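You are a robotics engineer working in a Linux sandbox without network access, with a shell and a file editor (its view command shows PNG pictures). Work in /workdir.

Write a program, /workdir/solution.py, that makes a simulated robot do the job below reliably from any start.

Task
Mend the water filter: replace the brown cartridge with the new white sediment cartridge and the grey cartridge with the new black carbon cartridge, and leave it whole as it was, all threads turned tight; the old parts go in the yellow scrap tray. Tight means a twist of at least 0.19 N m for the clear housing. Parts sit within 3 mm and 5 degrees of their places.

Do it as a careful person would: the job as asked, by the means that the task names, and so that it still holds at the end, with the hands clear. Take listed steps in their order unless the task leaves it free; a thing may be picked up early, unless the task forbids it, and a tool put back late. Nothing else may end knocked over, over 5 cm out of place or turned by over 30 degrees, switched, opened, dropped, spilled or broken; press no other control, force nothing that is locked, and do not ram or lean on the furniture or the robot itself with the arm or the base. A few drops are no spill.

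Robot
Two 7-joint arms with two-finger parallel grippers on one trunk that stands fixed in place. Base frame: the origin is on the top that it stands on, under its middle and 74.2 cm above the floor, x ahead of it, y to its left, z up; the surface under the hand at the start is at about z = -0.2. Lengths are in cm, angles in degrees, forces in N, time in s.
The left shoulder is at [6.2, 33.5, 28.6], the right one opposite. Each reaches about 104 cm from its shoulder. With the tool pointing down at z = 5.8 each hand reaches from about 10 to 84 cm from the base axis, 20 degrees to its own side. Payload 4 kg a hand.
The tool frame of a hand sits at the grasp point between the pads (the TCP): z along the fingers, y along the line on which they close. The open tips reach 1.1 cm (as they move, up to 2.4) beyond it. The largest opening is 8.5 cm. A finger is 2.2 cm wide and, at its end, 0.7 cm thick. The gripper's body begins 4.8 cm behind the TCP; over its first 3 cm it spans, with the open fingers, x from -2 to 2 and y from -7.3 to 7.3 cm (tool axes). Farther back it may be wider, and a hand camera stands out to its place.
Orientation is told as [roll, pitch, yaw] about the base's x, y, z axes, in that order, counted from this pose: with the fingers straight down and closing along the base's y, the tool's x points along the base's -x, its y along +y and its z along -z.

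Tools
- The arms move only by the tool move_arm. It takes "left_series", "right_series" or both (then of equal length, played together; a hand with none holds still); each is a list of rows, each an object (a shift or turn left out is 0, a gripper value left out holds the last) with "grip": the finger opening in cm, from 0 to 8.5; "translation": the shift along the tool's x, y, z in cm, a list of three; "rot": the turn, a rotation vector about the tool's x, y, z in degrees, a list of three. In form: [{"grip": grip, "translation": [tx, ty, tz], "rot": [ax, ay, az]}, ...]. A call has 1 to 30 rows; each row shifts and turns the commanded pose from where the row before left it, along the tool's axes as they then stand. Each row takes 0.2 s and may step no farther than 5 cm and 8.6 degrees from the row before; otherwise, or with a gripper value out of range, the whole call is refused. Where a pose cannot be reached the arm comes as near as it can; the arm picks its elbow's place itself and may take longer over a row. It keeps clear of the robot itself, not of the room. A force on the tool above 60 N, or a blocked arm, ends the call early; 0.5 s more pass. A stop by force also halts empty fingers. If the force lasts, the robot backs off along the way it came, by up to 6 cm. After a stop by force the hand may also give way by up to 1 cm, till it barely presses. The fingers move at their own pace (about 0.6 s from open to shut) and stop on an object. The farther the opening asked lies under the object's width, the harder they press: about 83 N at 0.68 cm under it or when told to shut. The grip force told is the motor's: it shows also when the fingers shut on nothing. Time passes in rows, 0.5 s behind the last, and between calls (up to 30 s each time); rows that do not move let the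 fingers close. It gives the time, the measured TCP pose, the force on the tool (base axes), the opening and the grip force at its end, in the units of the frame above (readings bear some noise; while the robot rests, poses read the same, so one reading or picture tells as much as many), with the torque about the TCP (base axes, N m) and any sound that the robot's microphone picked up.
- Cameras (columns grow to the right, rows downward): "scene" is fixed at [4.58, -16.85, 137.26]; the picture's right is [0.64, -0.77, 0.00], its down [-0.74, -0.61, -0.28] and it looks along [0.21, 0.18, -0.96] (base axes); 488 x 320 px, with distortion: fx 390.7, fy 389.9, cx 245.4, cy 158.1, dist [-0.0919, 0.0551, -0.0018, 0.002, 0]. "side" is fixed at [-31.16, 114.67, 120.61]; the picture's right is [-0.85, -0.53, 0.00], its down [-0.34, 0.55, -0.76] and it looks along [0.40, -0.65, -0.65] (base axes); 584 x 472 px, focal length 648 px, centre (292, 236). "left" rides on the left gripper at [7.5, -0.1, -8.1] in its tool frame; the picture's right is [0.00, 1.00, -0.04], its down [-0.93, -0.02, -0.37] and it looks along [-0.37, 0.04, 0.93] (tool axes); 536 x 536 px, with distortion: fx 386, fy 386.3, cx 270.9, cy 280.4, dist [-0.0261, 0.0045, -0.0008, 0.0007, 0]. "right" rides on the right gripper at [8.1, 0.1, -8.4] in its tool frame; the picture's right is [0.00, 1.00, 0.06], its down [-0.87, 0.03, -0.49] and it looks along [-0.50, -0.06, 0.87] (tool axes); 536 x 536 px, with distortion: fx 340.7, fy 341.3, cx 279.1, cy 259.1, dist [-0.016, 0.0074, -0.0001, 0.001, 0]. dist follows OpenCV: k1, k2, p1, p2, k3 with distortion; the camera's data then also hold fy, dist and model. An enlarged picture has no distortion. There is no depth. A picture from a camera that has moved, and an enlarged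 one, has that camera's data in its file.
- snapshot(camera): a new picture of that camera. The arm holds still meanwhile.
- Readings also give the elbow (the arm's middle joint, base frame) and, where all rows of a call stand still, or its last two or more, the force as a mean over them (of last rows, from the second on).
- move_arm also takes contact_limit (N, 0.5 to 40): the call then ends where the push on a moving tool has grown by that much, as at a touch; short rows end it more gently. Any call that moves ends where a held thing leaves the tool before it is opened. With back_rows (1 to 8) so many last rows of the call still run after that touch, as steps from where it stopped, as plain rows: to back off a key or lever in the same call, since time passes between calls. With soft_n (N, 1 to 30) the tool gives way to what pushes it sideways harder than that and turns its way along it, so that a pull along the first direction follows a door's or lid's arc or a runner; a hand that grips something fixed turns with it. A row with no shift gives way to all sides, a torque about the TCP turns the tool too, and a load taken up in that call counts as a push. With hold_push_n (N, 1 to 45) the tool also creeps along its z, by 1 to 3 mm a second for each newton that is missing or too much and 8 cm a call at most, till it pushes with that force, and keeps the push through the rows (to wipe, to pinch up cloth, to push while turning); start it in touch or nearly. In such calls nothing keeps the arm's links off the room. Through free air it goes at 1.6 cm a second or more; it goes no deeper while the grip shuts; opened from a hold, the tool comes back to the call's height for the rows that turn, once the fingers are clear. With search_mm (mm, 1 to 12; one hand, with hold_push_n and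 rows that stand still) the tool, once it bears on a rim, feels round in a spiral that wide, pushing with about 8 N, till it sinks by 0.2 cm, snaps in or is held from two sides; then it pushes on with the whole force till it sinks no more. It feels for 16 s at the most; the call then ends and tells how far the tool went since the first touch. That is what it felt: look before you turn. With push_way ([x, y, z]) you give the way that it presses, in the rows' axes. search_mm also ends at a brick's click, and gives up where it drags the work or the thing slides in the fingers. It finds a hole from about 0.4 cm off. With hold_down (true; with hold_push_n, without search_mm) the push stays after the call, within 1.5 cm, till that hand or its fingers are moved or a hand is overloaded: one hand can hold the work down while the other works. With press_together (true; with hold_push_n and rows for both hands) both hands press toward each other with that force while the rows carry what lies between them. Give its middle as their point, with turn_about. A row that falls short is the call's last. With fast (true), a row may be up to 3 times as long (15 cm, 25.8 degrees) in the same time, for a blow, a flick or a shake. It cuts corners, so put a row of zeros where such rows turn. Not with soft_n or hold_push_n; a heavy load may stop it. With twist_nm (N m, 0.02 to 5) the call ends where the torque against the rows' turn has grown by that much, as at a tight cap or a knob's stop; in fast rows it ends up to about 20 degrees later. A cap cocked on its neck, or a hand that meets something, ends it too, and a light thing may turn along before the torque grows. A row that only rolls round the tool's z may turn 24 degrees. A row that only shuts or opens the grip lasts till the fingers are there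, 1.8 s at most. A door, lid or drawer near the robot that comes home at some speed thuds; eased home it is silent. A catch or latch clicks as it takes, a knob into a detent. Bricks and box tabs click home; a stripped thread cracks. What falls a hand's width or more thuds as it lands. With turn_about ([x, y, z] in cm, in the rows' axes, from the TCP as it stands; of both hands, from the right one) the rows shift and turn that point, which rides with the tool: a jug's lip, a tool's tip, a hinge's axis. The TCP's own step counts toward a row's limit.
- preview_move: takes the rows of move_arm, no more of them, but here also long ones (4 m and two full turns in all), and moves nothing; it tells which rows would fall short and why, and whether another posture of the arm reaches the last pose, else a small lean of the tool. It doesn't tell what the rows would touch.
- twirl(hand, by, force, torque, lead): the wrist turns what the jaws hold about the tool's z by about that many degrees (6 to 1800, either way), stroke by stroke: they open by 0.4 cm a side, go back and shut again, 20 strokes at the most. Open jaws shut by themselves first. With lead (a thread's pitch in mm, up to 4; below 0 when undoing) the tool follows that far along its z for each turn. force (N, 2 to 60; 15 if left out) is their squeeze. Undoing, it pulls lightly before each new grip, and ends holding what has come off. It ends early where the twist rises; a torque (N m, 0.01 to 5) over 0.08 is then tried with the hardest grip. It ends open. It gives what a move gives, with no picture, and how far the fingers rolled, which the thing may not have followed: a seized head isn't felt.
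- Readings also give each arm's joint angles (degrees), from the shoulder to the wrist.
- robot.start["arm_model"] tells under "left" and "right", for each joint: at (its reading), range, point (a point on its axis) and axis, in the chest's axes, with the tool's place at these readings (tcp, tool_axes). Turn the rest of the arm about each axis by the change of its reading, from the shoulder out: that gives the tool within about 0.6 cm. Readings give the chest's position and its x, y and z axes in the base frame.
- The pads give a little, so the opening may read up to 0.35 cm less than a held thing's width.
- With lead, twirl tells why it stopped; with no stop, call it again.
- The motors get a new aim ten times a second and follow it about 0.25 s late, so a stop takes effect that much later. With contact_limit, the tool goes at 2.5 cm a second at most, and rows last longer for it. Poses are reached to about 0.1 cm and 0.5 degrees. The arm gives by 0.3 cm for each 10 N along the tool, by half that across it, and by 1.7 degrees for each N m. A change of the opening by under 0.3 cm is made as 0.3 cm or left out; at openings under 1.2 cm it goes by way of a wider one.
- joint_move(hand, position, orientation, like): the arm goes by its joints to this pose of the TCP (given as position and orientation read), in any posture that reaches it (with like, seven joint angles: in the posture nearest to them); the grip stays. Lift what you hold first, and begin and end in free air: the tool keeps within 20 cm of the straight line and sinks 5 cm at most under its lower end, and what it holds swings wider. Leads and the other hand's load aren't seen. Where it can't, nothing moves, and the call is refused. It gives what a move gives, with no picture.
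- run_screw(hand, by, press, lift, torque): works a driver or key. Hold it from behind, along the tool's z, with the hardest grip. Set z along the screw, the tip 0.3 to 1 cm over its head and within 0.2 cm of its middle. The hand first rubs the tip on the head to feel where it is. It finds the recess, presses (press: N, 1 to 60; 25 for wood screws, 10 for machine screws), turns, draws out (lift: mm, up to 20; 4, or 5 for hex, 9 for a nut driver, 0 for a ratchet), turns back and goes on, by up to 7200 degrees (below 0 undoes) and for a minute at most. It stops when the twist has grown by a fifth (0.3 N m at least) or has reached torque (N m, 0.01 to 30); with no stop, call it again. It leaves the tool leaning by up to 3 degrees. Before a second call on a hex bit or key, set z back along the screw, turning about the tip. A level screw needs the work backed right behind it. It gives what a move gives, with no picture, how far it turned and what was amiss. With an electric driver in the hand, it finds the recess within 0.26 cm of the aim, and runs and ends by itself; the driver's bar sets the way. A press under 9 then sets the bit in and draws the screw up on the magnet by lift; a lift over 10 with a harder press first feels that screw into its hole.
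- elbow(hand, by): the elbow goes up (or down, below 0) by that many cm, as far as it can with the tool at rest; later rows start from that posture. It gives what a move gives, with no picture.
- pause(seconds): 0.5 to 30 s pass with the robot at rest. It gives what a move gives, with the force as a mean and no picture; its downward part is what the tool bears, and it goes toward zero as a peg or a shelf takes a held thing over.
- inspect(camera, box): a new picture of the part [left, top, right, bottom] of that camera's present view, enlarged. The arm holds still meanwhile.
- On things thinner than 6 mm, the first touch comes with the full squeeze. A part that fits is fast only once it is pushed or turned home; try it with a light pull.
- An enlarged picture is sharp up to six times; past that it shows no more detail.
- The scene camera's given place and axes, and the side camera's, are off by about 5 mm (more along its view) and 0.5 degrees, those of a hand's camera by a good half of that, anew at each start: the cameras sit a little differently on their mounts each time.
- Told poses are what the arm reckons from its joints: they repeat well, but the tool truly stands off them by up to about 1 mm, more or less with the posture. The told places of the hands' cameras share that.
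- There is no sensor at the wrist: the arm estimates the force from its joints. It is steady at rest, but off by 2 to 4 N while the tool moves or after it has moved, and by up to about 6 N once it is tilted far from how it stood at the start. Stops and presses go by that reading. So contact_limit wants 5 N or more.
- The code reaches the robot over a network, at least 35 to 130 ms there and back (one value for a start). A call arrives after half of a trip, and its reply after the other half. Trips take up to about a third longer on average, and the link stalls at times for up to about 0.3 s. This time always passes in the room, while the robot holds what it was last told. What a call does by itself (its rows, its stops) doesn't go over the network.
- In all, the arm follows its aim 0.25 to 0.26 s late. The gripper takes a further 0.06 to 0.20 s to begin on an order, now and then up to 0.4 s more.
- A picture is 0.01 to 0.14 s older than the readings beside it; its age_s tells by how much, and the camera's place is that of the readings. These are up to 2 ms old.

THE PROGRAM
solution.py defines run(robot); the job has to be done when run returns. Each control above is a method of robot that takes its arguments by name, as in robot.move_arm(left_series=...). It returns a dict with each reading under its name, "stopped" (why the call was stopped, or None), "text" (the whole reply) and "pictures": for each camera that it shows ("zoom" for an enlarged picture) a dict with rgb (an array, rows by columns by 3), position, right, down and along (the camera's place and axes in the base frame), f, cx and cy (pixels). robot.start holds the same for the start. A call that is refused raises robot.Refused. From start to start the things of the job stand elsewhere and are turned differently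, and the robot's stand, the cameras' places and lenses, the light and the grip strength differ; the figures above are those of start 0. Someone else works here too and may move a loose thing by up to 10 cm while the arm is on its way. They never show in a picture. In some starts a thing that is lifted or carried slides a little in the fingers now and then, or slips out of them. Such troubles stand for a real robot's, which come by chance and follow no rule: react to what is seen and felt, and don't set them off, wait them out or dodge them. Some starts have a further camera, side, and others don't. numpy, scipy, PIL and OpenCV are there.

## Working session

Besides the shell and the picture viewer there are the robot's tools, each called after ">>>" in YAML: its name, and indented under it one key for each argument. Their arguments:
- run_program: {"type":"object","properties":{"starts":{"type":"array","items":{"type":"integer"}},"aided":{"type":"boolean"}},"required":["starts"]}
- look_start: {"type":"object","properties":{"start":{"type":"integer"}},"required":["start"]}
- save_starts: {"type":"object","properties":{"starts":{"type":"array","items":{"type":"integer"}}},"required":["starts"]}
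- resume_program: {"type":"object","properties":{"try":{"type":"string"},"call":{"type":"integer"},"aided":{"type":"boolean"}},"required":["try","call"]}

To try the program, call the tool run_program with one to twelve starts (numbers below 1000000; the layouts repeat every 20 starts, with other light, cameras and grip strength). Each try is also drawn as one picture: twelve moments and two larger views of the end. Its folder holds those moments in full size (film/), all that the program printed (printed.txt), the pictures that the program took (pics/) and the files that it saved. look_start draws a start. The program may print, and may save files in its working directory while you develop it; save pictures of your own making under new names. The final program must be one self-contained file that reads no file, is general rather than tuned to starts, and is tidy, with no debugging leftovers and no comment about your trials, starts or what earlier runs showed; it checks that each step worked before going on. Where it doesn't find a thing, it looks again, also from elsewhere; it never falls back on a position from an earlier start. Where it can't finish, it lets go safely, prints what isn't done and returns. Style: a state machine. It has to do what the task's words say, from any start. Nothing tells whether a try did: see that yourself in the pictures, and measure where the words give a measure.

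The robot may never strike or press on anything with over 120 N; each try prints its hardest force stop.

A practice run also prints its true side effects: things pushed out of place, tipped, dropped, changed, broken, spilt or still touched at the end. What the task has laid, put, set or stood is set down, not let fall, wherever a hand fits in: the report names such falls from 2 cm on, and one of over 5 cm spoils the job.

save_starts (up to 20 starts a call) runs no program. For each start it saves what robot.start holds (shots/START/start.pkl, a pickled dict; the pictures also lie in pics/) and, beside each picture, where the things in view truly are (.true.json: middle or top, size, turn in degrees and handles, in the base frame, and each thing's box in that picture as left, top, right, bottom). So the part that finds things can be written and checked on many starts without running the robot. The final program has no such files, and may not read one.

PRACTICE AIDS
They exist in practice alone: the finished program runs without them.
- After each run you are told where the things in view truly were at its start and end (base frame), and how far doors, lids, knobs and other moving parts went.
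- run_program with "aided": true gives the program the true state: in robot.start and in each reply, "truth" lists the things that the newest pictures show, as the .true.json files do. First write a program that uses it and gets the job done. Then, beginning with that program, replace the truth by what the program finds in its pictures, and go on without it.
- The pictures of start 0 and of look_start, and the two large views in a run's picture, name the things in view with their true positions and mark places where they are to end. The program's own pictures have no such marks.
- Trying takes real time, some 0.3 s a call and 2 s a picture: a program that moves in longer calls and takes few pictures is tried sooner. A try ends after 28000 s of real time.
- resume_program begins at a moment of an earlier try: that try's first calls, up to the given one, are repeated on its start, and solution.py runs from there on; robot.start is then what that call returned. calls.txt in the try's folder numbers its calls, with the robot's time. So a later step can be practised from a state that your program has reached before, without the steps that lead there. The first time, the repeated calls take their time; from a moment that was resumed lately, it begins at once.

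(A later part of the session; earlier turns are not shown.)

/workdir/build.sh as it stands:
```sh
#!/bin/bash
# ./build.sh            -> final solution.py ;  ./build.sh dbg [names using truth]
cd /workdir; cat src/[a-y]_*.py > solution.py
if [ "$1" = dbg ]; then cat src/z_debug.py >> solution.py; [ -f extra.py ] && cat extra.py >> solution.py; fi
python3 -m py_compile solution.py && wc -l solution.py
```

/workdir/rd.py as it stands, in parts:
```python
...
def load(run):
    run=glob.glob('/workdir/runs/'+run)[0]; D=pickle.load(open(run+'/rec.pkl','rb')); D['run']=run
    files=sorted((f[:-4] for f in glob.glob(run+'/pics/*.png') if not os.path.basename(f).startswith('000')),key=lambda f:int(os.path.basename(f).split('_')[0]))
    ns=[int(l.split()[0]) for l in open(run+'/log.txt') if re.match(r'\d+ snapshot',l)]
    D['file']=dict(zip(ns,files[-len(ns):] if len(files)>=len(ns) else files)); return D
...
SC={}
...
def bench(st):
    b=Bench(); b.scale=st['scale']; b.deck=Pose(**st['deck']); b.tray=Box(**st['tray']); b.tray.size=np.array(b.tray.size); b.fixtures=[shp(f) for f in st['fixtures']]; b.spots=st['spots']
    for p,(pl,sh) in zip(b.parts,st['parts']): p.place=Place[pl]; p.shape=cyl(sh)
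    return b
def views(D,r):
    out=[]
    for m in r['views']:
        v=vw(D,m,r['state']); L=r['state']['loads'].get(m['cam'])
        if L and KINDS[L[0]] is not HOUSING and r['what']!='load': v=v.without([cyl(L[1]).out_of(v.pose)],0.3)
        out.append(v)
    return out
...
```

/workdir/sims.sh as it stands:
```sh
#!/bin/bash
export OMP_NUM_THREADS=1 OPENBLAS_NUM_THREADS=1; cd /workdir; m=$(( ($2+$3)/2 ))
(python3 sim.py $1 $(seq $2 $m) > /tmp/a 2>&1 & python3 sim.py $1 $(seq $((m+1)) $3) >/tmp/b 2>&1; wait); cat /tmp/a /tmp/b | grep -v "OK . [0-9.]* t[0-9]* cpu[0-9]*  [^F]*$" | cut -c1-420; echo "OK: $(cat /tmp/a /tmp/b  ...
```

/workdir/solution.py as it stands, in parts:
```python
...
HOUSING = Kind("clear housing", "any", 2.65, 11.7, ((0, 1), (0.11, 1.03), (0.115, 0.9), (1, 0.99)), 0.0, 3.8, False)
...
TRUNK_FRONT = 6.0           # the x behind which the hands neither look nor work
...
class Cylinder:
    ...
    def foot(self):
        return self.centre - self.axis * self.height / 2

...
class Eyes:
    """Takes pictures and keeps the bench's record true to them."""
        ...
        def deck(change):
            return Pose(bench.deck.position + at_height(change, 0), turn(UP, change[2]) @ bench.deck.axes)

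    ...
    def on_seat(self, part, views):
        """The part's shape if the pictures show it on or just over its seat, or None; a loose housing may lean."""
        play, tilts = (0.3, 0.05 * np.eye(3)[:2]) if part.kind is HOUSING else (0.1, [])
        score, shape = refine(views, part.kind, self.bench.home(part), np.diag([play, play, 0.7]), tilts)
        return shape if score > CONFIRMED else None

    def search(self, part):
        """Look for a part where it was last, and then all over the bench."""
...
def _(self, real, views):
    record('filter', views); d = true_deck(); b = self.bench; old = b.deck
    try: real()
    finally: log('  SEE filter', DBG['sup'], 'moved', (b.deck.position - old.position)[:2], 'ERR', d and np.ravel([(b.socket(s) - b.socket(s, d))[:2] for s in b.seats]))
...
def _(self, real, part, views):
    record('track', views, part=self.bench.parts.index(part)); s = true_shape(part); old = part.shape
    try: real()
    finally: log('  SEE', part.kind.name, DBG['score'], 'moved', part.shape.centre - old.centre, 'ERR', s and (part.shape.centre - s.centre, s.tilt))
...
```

>>> resume_program:
  try: "035_start3058"
  call: 339
  aided: true

```text
start 3058: the program ran to its end; ended at 1204 s after 154 calls; force stops 0; side effects: none; picture: runs/038_start3058/film.png
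truly, at the start (base frame, cm): white sediment cartridge middle [42.4, 29.3, 5.7], turned -113.0 degrees; black carbon cartridge middle [34.0, 42.8, 4.7], turned 18.0 degrees; blue end cap middle [37.9, 7.2, 16.0], turned -98.0 degrees; clear housing middle [37.9, 7.2, 11.6], turned -98.0 degrees; blue end cap middle [36.3, -4.2, 16.0], turned -98.0 degrees; clear housing middle [36.3, -4.2, 11.8], turned 151.0 degrees; brown cartridge middle [37.9, 7.2, 9.9], turned -98.0 degrees; grey cartridge middle [36.3, -4.2, 9.9], turned -98.0 degrees; scrap top [29.6, -23.7, 1.1], turned 88.0 degrees; water filter base middle [36.9, 0.3, 8.6], turned -98.0 degrees; water filter leaflet middle [56.5, -0.3, 13.0], turned -93.0 degrees; yellow scrap tray middle [29.6, -23.7, 1.9], turned 88.0 degrees; grey board middle [30.5, 2.1, 0.2], turned -92.0 degrees
truly, at the end (base frame, cm): white sediment cartridge middle [43.8, 31.0, 5.7], turned -113.0 degrees; black carbon cartridge middle [34.0, 42.8, 4.7], turned 18.0 degrees; blue end cap middle [38.0, 7.4, 16.0], turned -98.0 degrees; clear housing middle [27.0, 30.8, 3.7], turned 29.0 degrees; blue end cap middle [36.4, -4.1, 16.0], turned -98.0 degrees; clear housing middle [35.5, 22.5, 3.8], turned 167.0 degrees; brown cartridge middle [38.0, 7.5, 9.9], turned -97.0 degrees; grey cartridge middle [36.4, -4.1, 9.9], turned -98.0 degrees; scrap top [29.7, -23.6, 1.1], turned 88.0 degrees; water filter base middle [37.0, 0.5, 8.6], turned -98.0 degrees; grey board middle [30.6, 2.2, 0.2], turned -92.0 degrees
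FIND: the clear housing is not in sight
FIND: the clear housing is not in sight
real 463 calls 154
```

```bash
cd /workdir && for r in 037 038; do grep -E "twist_nm|^==|SETBACK|SEE (seat|search)|heard|pause" runs/${r}_start3058/log.txt | sed -E "s/the torque grew.*measured one/TWIST/; s/\(left hand\)//; s/j3.*j7 -?[0-9]+//; s/move_ l//; s/fitter.*//" | cut -c1-150 | head -7; done
```

```text
== RECOVER ('clear housing', -1) 
== UNSCREW ('clear housing', -1) 
10 t387  12 {'twist_nm': 1.6} [37.72, 7.35, 16.31] [-0.2, 0.0, 166.5] F [-4.5, 0.4, -0.1] Tz 0.04 w 6.08 g 62  stopped in row 4 : TWIST 
16 t396  10 {'twist_nm': 0.5} [37.98, 7.34, 16.44] [0.1, -0.2, -174.0] F [2.0, -3.6, -0.9] Tz -0.04 w 6.08 g 60   
17 t400  18 {'twist_nm': 1.6} [37.88, 7.31, 16.48] [0.0, -0.1, -71.9] F [0.6, 0.1, 0.3] Tz 0.01 w 6.08 g 59   
22 t409  12 {'twist_nm': 1.6} [37.85, 7.34, 16.5] [0.2, -0.1, -71.6] F [-0.3, 0.7, -1.4] Tz 0.04 w 6.08 g 61   
27 t418  12 {'twist_nm': 1.6} [37.91, 7.34, 16.6] [0.1, 0.0, -71.5] F [-0.1, -0.5, -1.4] Tz 0.11 w 6.01 g 56   
== RECOVER ('clear housing', 1) 
== FIND ('clear housing', 1) 
  SEE seat clear housing 0.12 None
  SEE search clear housing 0.21 (array([56.21, -4.14,  1.71]), array([ 0.35,  0.92, -0.16])) TRUE (array([19.8, 52.7, 32.3]), 0) cpu 4
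  SEE search clear housing 0.11 (array([36.98, 50.31,  4.1 ]), array([-1.  ,  0.08,  0.  ])) TRUE (array([34. , 17. , 32.3]), 0) cpu 8
32 t819  1  [34.01, 17.03, 36.99] [0.0, -0.1, 20.2] F [-0.3, -0.5, -0.2] Tz 0.12 w 8.53 g 0   ['heard: thud']
  SEE search clear housing 0.1 (array([35.84, 49.68,  2.87]), array([0.35, 0.94, 0.  ])) TRUE (array([35.5, 22.5,  3.8]), 90) cpu 4
```

```bash
cd /workdir && head -22 runs/038_start3058/log.txt | grep -E "left_(width|grip|position)|^START"; echo "-- original slip:"; head -22 runs/036_start3058/log.txt | grep -E "left_(width|grip|position)"; grep -E "^226 " runs/035_start3058/log.txt | cut -c1-260
```

```text
START t: 725.7
left_position: [36.47, -4.1, 33.21]
left_width: 5.98
left_grip_force: 66.8
-- original slip:
left_position: [37.81, 7.29, 28.58]
left_width: 5.04
left_grip_force: 0.0
226 t724 move_ l 8  [36.38, -4.06, 32.34] [-0.2, -0.1, -167.9] F [0.0, -0.1, -0.2] Tz 0.03 w 5.04 g 0 j3 2 j7 -62 stopped in row 8 (left hand): the held thing left the tool; the commanded pose is now the measured one 
```

```bash
cd /workdir && mv extra.py extra_resume.py; export OMP_NUM_THREADS=1 OPENBLAS_NUM_THREADS=1; cat > t43.py <<'E'
from rd import *
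out=[]
for run in sorted(glob.glob('runs/02[49]*/rec.pkl')+glob.glob('runs/035*/rec.pkl')):
    D=load(run.split('/')[1])
    for r in [r for r in D['rec'] if r['what']=='seat'][-2:]:
        b=bench(r['state']); p=b.parts[r['part']]
        if p.kind is HOUSING:
            sh=Eyes(None,b,None).on_seat(p,views(D,r)); out.append((SC['score'],sh and round(float(sh.foot[2]-b.deck.position[2]),2)))
print(len(out),'score',min(o[0] for o in out),max(o[0] for o in out),'foot',sorted(o[1] for o in out if o[1] is not None))
E
python t43.py; ./build.sh; awk 'length>120' solution.py | wc -l; python -m pyflakes solution.py 2>&1 | head; ./sims.sh 0 0 19
```

```text
42 score 0.22 0.3 foot [-0.28, -0.27, -0.27, -0.27, -0.27, -0.26, -0.26, -0.26, -0.26, -0.25, -0.25, -0.25, -0.25, -0.24, -0.24, -0.24, -0.24, -0.23, -0.23, -0.23, -0.23, -0.22, -0.21, -0.21, -0.21, -0.21, -0.21, -0.2, -0.2, -0.19, -0.18, -0.18, -0.18, -0.18, -0.17, -0.17, -0.16, -0.15, -0.15, -0.15, -0.13, -0.13]
2181 solution.py
0
python3.13: No module named pyflakes
OK: 20
```

```bash
cd /workdir && timeout 560 ./sims.sh 0.03 20 39
```

```text
OK: 20
```

>>> run_program:
  starts: [4018,4038,4013,4010,4006,4027,4009,4020,4001,4003,4015,4024]

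```text
start 4018: the program ran to its end; ended at 1466 s after 585 calls; force stops 0; side effects: none; picture: runs/039_start4018/film.png
truly, at the start (base frame, cm): white sediment cartridge middle [42.4, 29.3, 5.7], turned -113.0 degrees; black carbon cartridge middle [34.0, 42.8, 4.7], turned 18.0 degrees; blue end cap middle [37.9, 7.2, 16.0], turned -98.0 degrees; clear housing middle [37.9, 7.2, 11.6], turned -98.0 degrees; blue end cap middle [36.3, -4.2, 16.0], turned -98.0 degrees; clear housing middle [36.3, -4.2, 11.8], turned 151.0 degrees; brown cartridge middle [37.9, 7.2, 9.9], turned -98.0 degrees; grey cartridge middle [36.3, -4.2, 9.9], turned -98.0 degrees; scrap top [29.6, -23.7, 1.1], turned 88.0 degrees; water filter leaflet middle [56.5, -0.3, 13.0], turned -93.0 degrees; water filter base middle [36.9, 0.3, 8.6], turned -98.0 degrees; yellow scrap tray middle [29.6, -23.7, 1.9], turned 88.0 degrees; grey board middle [30.5, 2.1, 0.2], turned -92.0 degrees
truly, at the end (base frame, cm): white sediment cartridge middle [38.2, 7.5, 9.9], turned -157.0 degrees; black carbon cartridge middle [36.6, -4.0, 9.9], turned -51.0 degrees; blue end cap middle [38.1, 7.5, 16.0], turned -164.0 degrees; clear housing middle [38.1, 7.5, 11.6], turned -34.0 degrees; blue end cap middle [36.5, -3.9, 16.0], turned -16.0 degrees; clear housing middle [36.5, -3.9, 11.6], turned -140.0 degrees; brown cartridge middle [26.2, -20.6, 6.1], turned -138.0 degrees; grey cartridge middle [33.1, -26.5, 6.1], turned 167.0 degrees; scrap top [29.7, -23.5, 1.1], turned 88.0 degrees
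The filter has its new cartridges and is closed tight; the old ones are in the tray.

start 4038: the program ran to its end; ended at 1391 s after 570 calls; force stops 0; side effects: none; picture: runs/039_start4038/film.png
truly, at the start (base frame, cm): white sediment cartridge middle [42.4, 29.3, 5.7], turned -113.0 degrees; black carbon cartridge middle [34.0, 42.8, 4.7], turned 18.0 degrees; blue end cap middle [37.9, 7.2, 16.0], turned -98.0 degrees; clear housing middle [37.9, 7.2, 11.6], turned -98.0 degrees; blue end cap middle [36.3, -4.2, 16.0], turned -98.0 degrees; clear housing middle [36.3, -4.2, 11.8], turned 151.0 degrees; brown cartridge middle [37.9, 7.2, 9.9], turned -98.0 degrees; grey cartridge middle [36.3, -4.2, 9.9], turned -98.0 degrees; scrap top [29.6, -23.7, 1.1], turned 88.0 degrees; water filter leaflet middle [56.5, -0.3, 13.0], turned -93.0 degrees; water filter base middle [36.9, 0.3, 8.6], turned -98.0 degrees; grey board middle [30.5, 2.1, 0.2], turned -92.0 degrees; yellow scrap tray middle [29.6, -23.7, 1.9], turned 88.0 degrees
truly, at the end (base frame, cm): white sediment cartridge middle [38.1, 7.5, 9.9], turned -157.0 degrees; black carbon cartridge middle [36.5, -4.1, 9.9], turned -50.0 degrees; blue end cap middle [38.1, 7.4, 16.0], turned -152.0 degrees; clear housing middle [38.1, 7.4, 11.6], turned -51.0 degrees; blue end cap middle [36.5, -4.0, 16.0], turned -29.0 degrees; clear housing middle [36.5, -4.0, 11.6], turned -156.0 degrees; brown cartridge middle [26.2, -20.6, 6.1], turned -138.0 degrees; grey cartridge middle [33.2, -26.4, 6.1], turned 167.0 degrees; scrap top [29.7, -23.5, 1.1], turned 88.0 degrees
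The filter has its new cartridges and is closed tight; the old ones are in the tray.

start 4013: the program ran to its end; ended at 1403 s after 596 calls; force stops 0; side effects: none; picture: runs/039_start4013/film.png
truly, at the start (base frame, cm): white sediment cartridge middle [38.6, 28.0, 5.1], turned 83.0 degrees; black carbon cartridge middle [31.2, 20.8, 5.1], turned -127.0 degrees; blue end cap middle [34.2, 5.6, 14.1], turned -90.0 degrees; clear housing middle [34.2, 5.6, 10.2], turned -90.0 degrees; blue end cap middle [34.3, -4.5, 14.1], turned -90.0 degrees; clear housing middle [34.3, -4.5, 10.2], turned -90.0 degrees; brown cartridge middle [34.2, 5.6, 8.8], turned -90.0 degrees; grey cartridge middle [34.3, -4.5, 8.8], turned -90.0 degrees; scrap top [27.8, -23.8, 1.1], turned 97.0 degrees; water filter leaflet middle [53.0, -2.8, 13.0], turned -90.0 degrees; water filter base middle [34.3, -0.5, 7.6], turned -90.0 degrees; yellow scrap tray middle [27.8, -23.8, 1.9], turned 97.0 degrees; grey board middle [27.9, -0.4, 0.2], turned -92.0 degrees
truly, at the end (base frame, cm): white sediment cartridge middle [35.2, 6.1, 8.8], turned 50.0 degrees; black carbon cartridge middle [35.4, -4.2, 8.8], turned -164.0 degrees; blue end cap middle [35.3, 6.1, 14.1], turned -27.0 degrees; clear housing middle [35.3, 6.1, 10.2], turned -86.0 degrees; blue end cap middle [35.3, -4.1, 14.1], turned -165.0 degrees; clear housing middle [35.3, -4.1, 10.2], turned 93.0 degrees; brown cartridge middle [32.2, -20.4, 5.5], turned -116.0 degrees; grey cartridge middle [25.3, -26.6, 5.5], turned -131.0 degrees; scrap top [28.7, -23.5, 1.1], turned 97.0 degrees
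The filter has its new cartridges and is closed tight; the old ones are in the tray.

start 4010: the program ran to its end; ended at 1427 s after 555 calls; force stops 0; side effects: none; picture: runs/039_start4010/film.png
truly, at the start (base frame, cm): white sediment cartridge middle [19.8, -2.6, 4.8], turned -137.0 degrees; black carbon cartridge middle [23.1, 11.6, 4.8], turned 44.0 degrees; blue end cap middle [42.9, 4.1, 14.1], turned 3.0 degrees; clear housing middle [42.9, 4.1, 10.0], turned 3.0 degrees; blue end cap middle [53.3, 4.8, 14.1], turned 3.0 degrees; clear housing middle [53.3, 4.8, 10.0], turned 3.0 degrees; brown cartridge middle [42.9, 4.1, 8.6], turned 3.0 degrees; grey cartridge middle [53.3, 4.8, 8.6], turned 3.0 degrees; scrap top [75.5, -3.6, 0.7], turned -22.0 degrees; water filter leaflet middle [51.5, 24.5, 12.5], turned -8.0 degrees; water filter base middle [49.2, 4.5, 7.3], turned 3.0 degrees; grey board middle [49.9, -1.9, -0.2], turned -7.0 degrees
truly, at the end (base frame, cm): white sediment cartridge middle [43.0, 4.4, 8.6], turned -165.0 degrees; black carbon cartridge middle [53.6, 5.0, 8.6], turned -6.0 degrees; blue end cap middle [43.0, 4.3, 14.1], turned -119.0 degrees; clear housing middle [43.0, 4.3, 10.0], turned -62.0 degrees; blue end cap middle [53.5, 4.9, 14.1], turned -90.0 degrees; clear housing middle [53.5, 4.9, 10.0], turned 66.0 degrees; brown cartridge middle [71.6, -5.2, 5.2], turned 19.0 degrees; grey cartridge middle [74.0, 0.4, 5.2], turned -44.0 degrees; scrap top [75.6, -3.6, 0.7], turned -22.0 degrees; water filter leaflet middle [51.5, 24.5, 12.5], turned -8.0 degrees; water filter base middle [49.3, 4.7, 7.3], turned 4.0 degrees
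The filter has its new cartridges and is closed tight; the old ones are in the tray.

start 4006: the program ran to its end; ended at 1495 s after 609 calls; force stops 0; side effects: none; picture: runs/039_start4006/film.png
truly, at the start (base frame, cm): white sediment cartridge middle [34.2, 21.2, 5.5], turned 145.0 degrees; black carbon cartridge middle [56.7, 37.0, 1.7], turned 129.0 degrees; blue end cap middle [38.6, 6.9, 14.8], turned -90.0 degrees; clear housing middle [38.6, 6.9, 10.8], turned -90.0 degrees; blue end cap middle [38.6, -3.7, 14.8], turned -90.0 degrees; clear housing middle [38.6, -3.7, 10.8], turned -90.0 degrees; brown cartridge middle [38.6, 6.9, 9.3], turned -90.0 degrees; grey cartridge middle [38.6, -3.7, 9.3], turned -90.0 degrees; scrap top [31.2, -20.7, 1.3], turned 67.0 degrees; water filter leaflet middle [60.8, 3.4, 13.2], turned -97.0 degrees; water filter base middle [38.6, 0.5, 8.0], turned -90.0 degrees; yellow scrap tray middle [31.2, -20.7, 2.1], turned 67.0 degrees; grey board middle [34.5, 2.1, 0.4], turned -96.0 degrees
truly, at the end (base frame, cm): white sediment cartridge middle [38.8, 7.0, 9.3], turned 100.0 degrees; black carbon cartridge middle [38.6, -3.6, 9.3], turned 81.0 degrees; blue end cap middle [38.7, 7.0, 14.8], turned -176.0 degrees; clear housing middle [38.7, 7.0, 10.8], turned -87.0 degrees; blue end cap middle [38.7, -3.5, 14.8], turned -168.0 degrees; clear housing middle [38.7, -3.5, 10.8], turned 133.0 degrees; brown cartridge middle [27.2, -22.1, 5.8], turned -115.0 degrees; grey cartridge middle [35.0, -19.3, 5.8], turned 162.0 degrees; scrap top [31.2, -20.6, 1.3], turned 67.0 degrees
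The filter has its new cartridges and is closed tight; the old ones are in the tray.

start 4027: the program ran to its end; ended at 1515 s after 627 calls; force stops 0; side effects: none; picture: runs/039_start4027/film.png
truly, at the start (base frame, cm): white sediment cartridge middle [36.8, 25.1, 4.8], turned -82.0 degrees; black carbon cartridge middle [58.3, 20.4, 1.1], turned 80.0 degrees; blue end cap middle [37.4, -0.8, 14.1], turned -80.0 degrees; clear housing middle [37.4, -0.8, 10.1], turned -10.0 degrees; blue end cap middle [39.2, -11.1, 14.1], turned -80.0 degrees; clear housing middle [39.2, -11.1, 10.2], turned 52.0 degrees; brown cartridge middle [37.4, -0.8, 8.6], turned -80.0 degrees; grey cartridge middle [39.2, -11.1, 8.6], turned -80.0 degrees; scrap top [32.2, -29.3, 0.7], turned 77.0 degrees; water filter leaflet middle [60.7, -7.4, 12.6], turned -99.0 degrees; yellow scrap tray middle [32.2, -29.3, 1.5], turned 77.0 degrees; water filter base middle [38.5, -7.0, 7.4], turned -80.0 degrees; grey board middle [35.0, -3.7, -0.2], turned -97.0 degrees
truly, at the end (base frame, cm): white sediment cartridge middle [37.5, -0.7, 8.6], turned -115.0 degrees; black carbon cartridge middle [39.4, -11.0, 8.6], turned 113.0 degrees; blue end cap middle [37.5, -0.7, 14.1], turned -101.0 degrees; clear housing middle [37.5, -0.7, 10.1], turned 44.0 degrees; blue end cap middle [39.4, -10.9, 14.1], turned -113.0 degrees; clear housing middle [39.4, -10.9, 10.1], turned 103.0 degrees; brown cartridge middle [29.4, -25.2, 5.2], turned -122.0 degrees; grey cartridge middle [34.8, -33.1, 5.2], turned -56.0 degrees; scrap top [32.3, -29.3, 0.7], turned 77.0 degrees; yellow scrap tray middle [32.3, -29.3, 1.5], turned 77.0 degrees
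FIT: the black carbon cartridge slipped out of the fingers
The filter has its new cartridges and is closed tight; the old ones are in the tray.

start 4009: the program ran to its end; ended at 1527 s after 634 calls; force stops 0; side effects: none; picture: runs/039_start4009/film.png
truly, at the start (base frame, cm): white sediment cartridge middle [36.8, 39.6, 1.6], turned 0.0 degrees; black carbon cartridge middle [45.1, 26.5, 5.4], turned -129.0 degrees; blue end cap middle [37.6, 7.3, 15.0], turned -85.0 degrees; clear housing middle [37.6, 7.3, 10.9], turned -36.0 degrees; blue end cap middle [38.5, -3.4, 15.0], turned -85.0 degrees; clear housing middle [38.5, -3.4, 10.9], turned -2.0 degrees; brown cartridge middle [37.6, 7.3, 9.3], turned -85.0 degrees; grey cartridge middle [38.5, -3.4, 9.3], turned -85.0 degrees; scrap top [32.0, -24.6, 1.2], turned 90.0 degrees; water filter leaflet middle [57.5, -3.4, 13.1], turned -91.0 degrees; water filter base middle [38.2, 0.9, 8.1], turned -85.0 degrees; yellow scrap tray middle [32.0, -24.6, 2.1], turned 90.0 degrees; grey board middle [32.2, 0.5, 0.3], turned -90.0 degrees
truly, at the end (base frame, cm): white sediment cartridge middle [37.9, 7.4, 9.3], turned 124.0 degrees; black carbon cartridge middle [38.8, -3.5, 9.3], turned -161.0 degrees; blue end cap middle [37.8, 7.3, 15.0], turned 119.0 degrees; clear housing middle [37.8, 7.3, 10.9], turned -28.0 degrees; blue end cap middle [38.7, -3.4, 15.0], turned -147.0 degrees; clear housing middle [38.7, -3.4, 10.9], turned 9.0 degrees; brown cartridge middle [29.2, -22.3, 5.8], turned -94.0 degrees; grey cartridge middle [34.7, -27.3, 5.8], turned -77.0 degrees; scrap top [32.1, -24.8, 1.2], turned 90.0 degrees
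The filter has its new cartridges and is closed tight; the old ones are in the tray.

start 4020: the program ran to its end; ended at 1443 s after 603 calls; force stops 0; side effects: none; picture: runs/039_start4020/film.png
truly, at the start (base frame, cm): white sediment cartridge middle [32.7, 34.4, 5.2], turned -34.0 degrees; black carbon cartridge middle [51.3, 29.2, 4.2], turned -144.0 degrees; blue end cap middle [36.8, 7.7, 14.2], turned -87.0 degrees; clear housing middle [36.8, 7.7, 10.5], turned 164.0 degrees; blue end cap middle [37.3, -2.5, 14.2], turned -87.0 degrees; clear housing middle [37.3, -2.5, 10.4], turned -18.0 degrees; brown cartridge middle [36.8, 7.7, 8.9], turned -87.0 degrees; grey cartridge middle [37.3, -2.5, 8.9], turned -87.0 degrees; scrap top [30.2, -20.8, 1.2], turned 71.0 degrees; water filter leaflet middle [55.3, 0.5, 13.1], turned -94.0 degrees; water filter base middle [37.1, 1.5, 7.7], turned -87.0 degrees; yellow scrap tray middle [30.2, -20.8, 2.0], turned 71.0 degrees; grey board middle [30.7, 3.5, 0.3], turned -94.0 degrees
truly, at the end (base frame, cm): white sediment cartridge middle [37.3, 7.8, 8.9], turned -80.0 degrees; black carbon cartridge middle [37.8, -2.4, 8.9], turned 108.0 degrees; blue end cap middle [37.2, 7.8, 14.2], turned -162.0 degrees; clear housing middle [37.2, 7.8, 10.3], turned -123.0 degrees; blue end cap middle [37.7, -2.3, 14.2], turned -169.0 degrees; clear housing middle [37.7, -2.3, 10.3], turned 29.0 degrees; brown cartridge middle [26.1, -22.4, 5.6], turned -156.0 degrees; grey cartridge middle [34.9, -18.9, 5.6], turned -143.0 degrees; scrap top [30.4, -20.6, 1.2], turned 71.0 degrees
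The filter has its new cartridges and is closed tight; the old ones are in the tray.

start 4001: the program ran to its end; ended at 1391 s after 559 calls; force stops 0; side effects: none; picture: runs/039_start4001/film.png
truly, at the start (base frame, cm): white sediment cartridge middle [27.1, 4.6, 5.3], turned 62.0 degrees; black carbon cartridge middle [26.5, 25.9, 4.3], turned -172.0 degrees; blue end cap middle [35.5, -5.6, 15.0], turned -95.0 degrees; clear housing middle [35.5, -5.6, 10.9], turned 18.0 degrees; blue end cap middle [34.6, -16.4, 15.0], turned -95.0 degrees; clear housing middle [34.6, -16.4, 10.8], turned -50.0 degrees; brown cartridge middle [35.5, -5.6, 9.2], turned -95.0 degrees; grey cartridge middle [34.6, -16.4, 9.2], turned -95.0 degrees; scrap top [27.3, -38.5, 0.9], turned 87.0 degrees; water filter leaflet middle [56.5, -11.4, 12.8], turned -93.0 degrees; water filter base middle [35.0, -12.1, 7.9], turned -95.0 degrees; yellow scrap tray middle [27.3, -38.5, 1.8], turned 87.0 degrees; grey board middle [29.6, -11.8, 0.1], turned -93.0 degrees
truly, at the end (base frame, cm): white sediment cartridge middle [35.5, -5.7, 9.2], turned 26.0 degrees; black carbon cartridge middle [34.6, -16.5, 9.2], turned 85.0 degrees; blue end cap middle [35.4, -5.7, 15.0], turned -107.0 degrees; clear housing middle [35.4, -5.7, 10.8], turned -103.0 degrees; blue end cap middle [34.6, -16.6, 15.0], turned -29.0 degrees; clear housing middle [34.6, -16.6, 10.8], turned -33.0 degrees; brown cartridge middle [31.2, -35.8, 5.6], turned 102.0 degrees; grey cartridge middle [30.7, -41.8, 5.6], turned -148.0 degrees; scrap top [27.3, -38.6, 0.9], turned 87.0 degrees; yellow scrap tray middle [27.3, -38.6, 1.8], turned 87.0 degrees
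truly, parts that move: red gift box left inner wall turns from 90 (shut) to 0 (open) degrees: -0 at the start, -0 to -0 on the way, -0 at the end; red gift box left lid wing turns from 90 (shut) to 0 (open) degrees: 0 at the start, 0 to 0 on the way, 0 at the end; red gift box left back ear turns from 90 (shut) to 0 (open) degrees: 0 at the start, 0 to 0 on the way, 0 at the end; red gift box left wall top turns from 90 (shut) to 0 (open) degrees: -0 at the start, -0 to -0 on the way, -0 at the end; red gift box left outer wall turns from 90 (shut) to 0 (open) degrees: -0 at the start, -0 to -0 on the way, -0 at the end
SCRAP: the brown cartridge is stuck
The filter has its new cartridges and is closed tight; the old ones are in the tray.

start 4003: the program ran to its end; ended at 1462 s after 610 calls; force stops 0; side effects: none; picture: runs/039_start4003/film.png
truly, at the start (base frame, cm): white sediment cartridge middle [29.6, 15.2, 4.9], turned -73.0 degrees; black carbon cartridge middle [42.1, 26.1, 4.9], turned 143.0 degrees; blue end cap middle [36.6, -0.1, 14.0], turned -87.0 degrees; clear housing middle [36.6, -0.1, 10.3], turned 164.0 degrees; blue end cap middle [37.1, -10.3, 14.0], turned -87.0 degrees; clear housing middle [37.1, -10.3, 10.2], turned 135.0 degrees; brown cartridge middle [36.6, -0.1, 8.6], turned -87.0 degrees; grey cartridge middle [37.1, -10.3, 8.6], turned -87.0 degrees; scrap top [30.6, -32.4, 0.9], turned 94.0 degrees; water filter leaflet middle [57.1, 0.5, 12.8], turned -91.0 degrees; water filter base middle [36.9, -6.3, 7.4], turned -87.0 degrees; yellow scrap tray middle [30.6, -32.4, 1.8], turned 94.0 degrees; grey board middle [30.9, -4.1, 0.0], turned -89.0 degrees
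truly, at the end (base frame, cm): white sediment cartridge middle [36.7, -0.1, 8.6], turned -82.0 degrees; black carbon cartridge middle [37.3, -10.5, 8.6], turned 95.0 degrees; blue end cap middle [36.7, -0.2, 14.0], turned -93.0 degrees; clear housing middle [36.7, -0.2, 10.1], turned 66.0 degrees; blue end cap middle [37.2, -10.4, 14.0], turned -138.0 degrees; clear housing middle [37.2, -10.4, 10.1], turned 145.0 degrees; brown cartridge middle [34.3, -34.6, 5.3], turned -135.0 degrees; grey cartridge middle [30.3, -29.8, 5.3], turned -138.0 degrees; scrap top [30.6, -32.4, 0.9], turned 94.0 degrees; yellow scrap tray middle [30.6, -32.4, 1.8], turned 94.0 degrees
The filter has its new cartridges and is closed tight; the old ones are in the tray.

start 4015: the program ran to its end; ended at 1500 s after 582 calls; force stops 0; side effects: none; picture: runs/039_start4015/film.png
truly, at the start (base frame, cm): white sediment cartridge middle [33.4, 24.6, 5.7], turned -130.0 degrees; black carbon cartridge middle [44.4, 24.0, 5.7], turned -137.0 degrees; blue end cap middle [40.3, 3.6, 15.8], turned -70.0 degrees; clear housing middle [40.3, 3.6, 11.6], turned 139.0 degrees; blue end cap middle [44.2, -7.1, 15.8], turned -70.0 degrees; clear housing middle [44.2, -7.1, 11.4], turned -70.0 degrees; brown cartridge middle [40.3, 3.6, 9.8], turned -70.0 degrees; grey cartridge middle [44.2, -7.1, 9.8], turned -70.0 degrees; scrap top [35.8, -23.0, 1.1], turned 164.0 degrees; yellow scrap tray middle [35.8, -23.0, 2.0], turned 164.0 degrees; water filter base middle [42.6, -2.8, 8.5], turned -70.0 degrees; grey board middle [35.8, 0.2, 0.2], turned -87.0 degrees; water filter leaflet middle [62.6, 4.1, 13.0], turned -87.0 degrees
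truly, at the end (base frame, cm): white sediment cartridge middle [40.7, 3.6, 9.8], turned 172.0 degrees; black carbon cartridge middle [44.4, -7.0, 9.8], turned -171.0 degrees; blue end cap middle [40.6, 3.6, 15.8], turned 62.0 degrees; clear housing middle [40.6, 3.6, 11.4], turned 63.0 degrees; blue end cap middle [44.5, -7.2, 15.8], turned 177.0 degrees; clear housing middle [44.5, -7.2, 11.4], turned -70.0 degrees; brown cartridge middle [33.9, -20.0, 6.1], turned -96.0 degrees; grey cartridge middle [37.5, -26.5, 6.1], turned -100.0 degrees; scrap top [35.9, -23.1, 1.1], turned 164.0 degrees; red gift box left inner wall middle [12.6, -76.3, -0.1], turned to -0.0 degrees (shut 90.0, open 0.0)
truly, parts that move: red gift box left inner wall turns from 90 (shut) to 0 (open) degrees: -0 at the start, -0 to -0 on the way, -0 at the end
FIT: the blue end cap is not where it was
The filter has its new cartridges and is closed tight; the old ones are in the tray.

start 4024: the program ran to its end; ended at 1344 s after 573 calls; force stops 0; side effects: none; picture: runs/039_start4024/film.png
truly, at the start (base frame, cm): white sediment cartridge middle [38.1, 34.6, 5.0], turned -108.0 degrees; black carbon cartridge middle [33.2, 43.8, 4.1], turned -1.0 degrees; blue end cap middle [36.0, 12.7, 14.6], turned -92.0 degrees; clear housing middle [36.0, 12.7, 10.6], turned 32.0 degrees; blue end cap middle [35.7, 1.9, 14.6], turned -92.0 degrees; clear housing middle [35.7, 1.9, 10.6], turned 62.0 degrees; brown cartridge middle [36.0, 12.7, 9.0], turned -92.0 degrees; grey cartridge middle [35.7, 1.9, 9.0], turned -92.0 degrees; scrap top [31.7, -18.7, 0.8], turned 96.0 degrees; yellow scrap tray middle [31.7, -18.7, 1.7], turned 96.0 degrees;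 water filter base middle [35.9, 6.2, 7.7], turned -92.0 degrees; grey board middle [30.9, 6.5, -0.1], turned -90.0 degrees; water filter leaflet middle [57.3, 9.8, 12.7], turned -90.0 degrees
truly, at the end (base frame, cm): white sediment cartridge middle [36.2, 12.8, 9.0], turned 150.0 degrees; black carbon cartridge middle [35.9, 1.9, 9.0], turned -71.0 degrees; blue end cap middle [36.1, 12.8, 14.6], turned -137.0 degrees; clear housing middle [36.1, 12.8, 10.5], turned 62.0 degrees; blue end cap middle [35.8, 2.0, 14.6], turned -58.0 degrees; clear housing middle [35.8, 2.0, 10.5], turned -22.0 degrees; brown cartridge middle [28.3, -22.2, 5.5], turned -101.0 degrees; grey cartridge middle [34.9, -14.9, 5.5], turned -118.0 degrees; scrap top [31.7, -18.6, 0.8], turned 96.0 degrees; red gift box left inner wall middle [3.7, -68.7, -0.4], turned to -0.0 degrees (shut 90.0, open 0.0); red gift box left lid wing middle [19.3, -77.1, -0.4], turned to 0.0 degrees (shut 90.0, open 0.0); red gift box left wall top middle [3.7, -71.9, -0.4], turned to -0.0 degrees (shut 90.0, open 0.0)
truly, parts that move: red gift box left lid wing turns from 90 (shut) to 0 (open) degrees: 0 at the start, 0 to 0 on the way, 0 at the end; red gift box left inner wall turns from 90 (shut) to 0 (open) degrees: -0 at the start, -0 to -0 on the way, -0 at the end; red gift box left wall top turns from 90 (shut) to 0 (open) degrees: -0 at the start, -0 to -0 on the way, -0 at the end
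The filter has its new cartridges and is closed tight; the old ones are in the tray.
```

```bash
cd /workdir && cp solution.py solution_final_039.py && cp -r src src_039 && cmp solution.py runs/039_start4018/solution.py && echo "file = the one tried" && grep -n -i -E "truth|open\(|imwrite|pickle|debug|TODO" solution.py; python - <<'E'
import glob,re,cv2,numpy as np
ims=[]
for d in sorted(glob.glob('runs/039_*')):
    fs=sorted(glob.glob(d+'/pics/*.png'),key=lambda f:int(re.search(r'/(\d+)_[a-z]+\.png',f)[1]))
    im=np.hstack([cv2.resize(cv2.imread(fs[k]),(240,240),interpolation=cv2.INTER_AREA) for k in(-6,-3)])
    cv2.putText(im,d[-4:],(5,20),0,0.7,(0,0,255),2); ims.append(im)
cv2.imwrite('view/end039.png',np.vstack([np.hstack(ims[i:i+3]) for i in range(0,12,3)]))
E
```

```text
file = the one tried
```

View /workdir/view/end039.png

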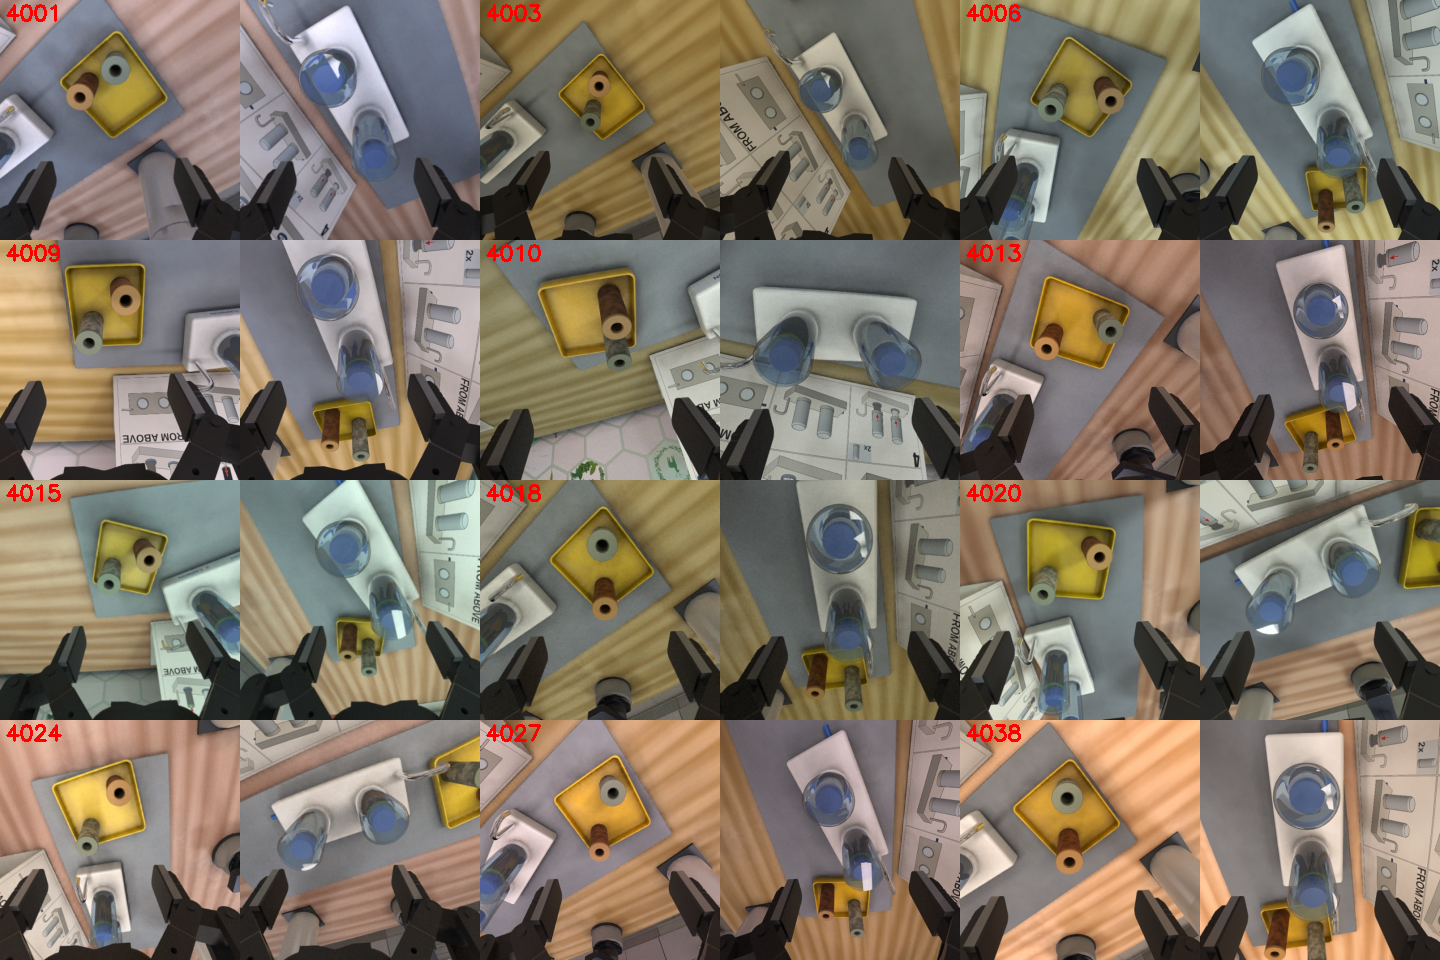

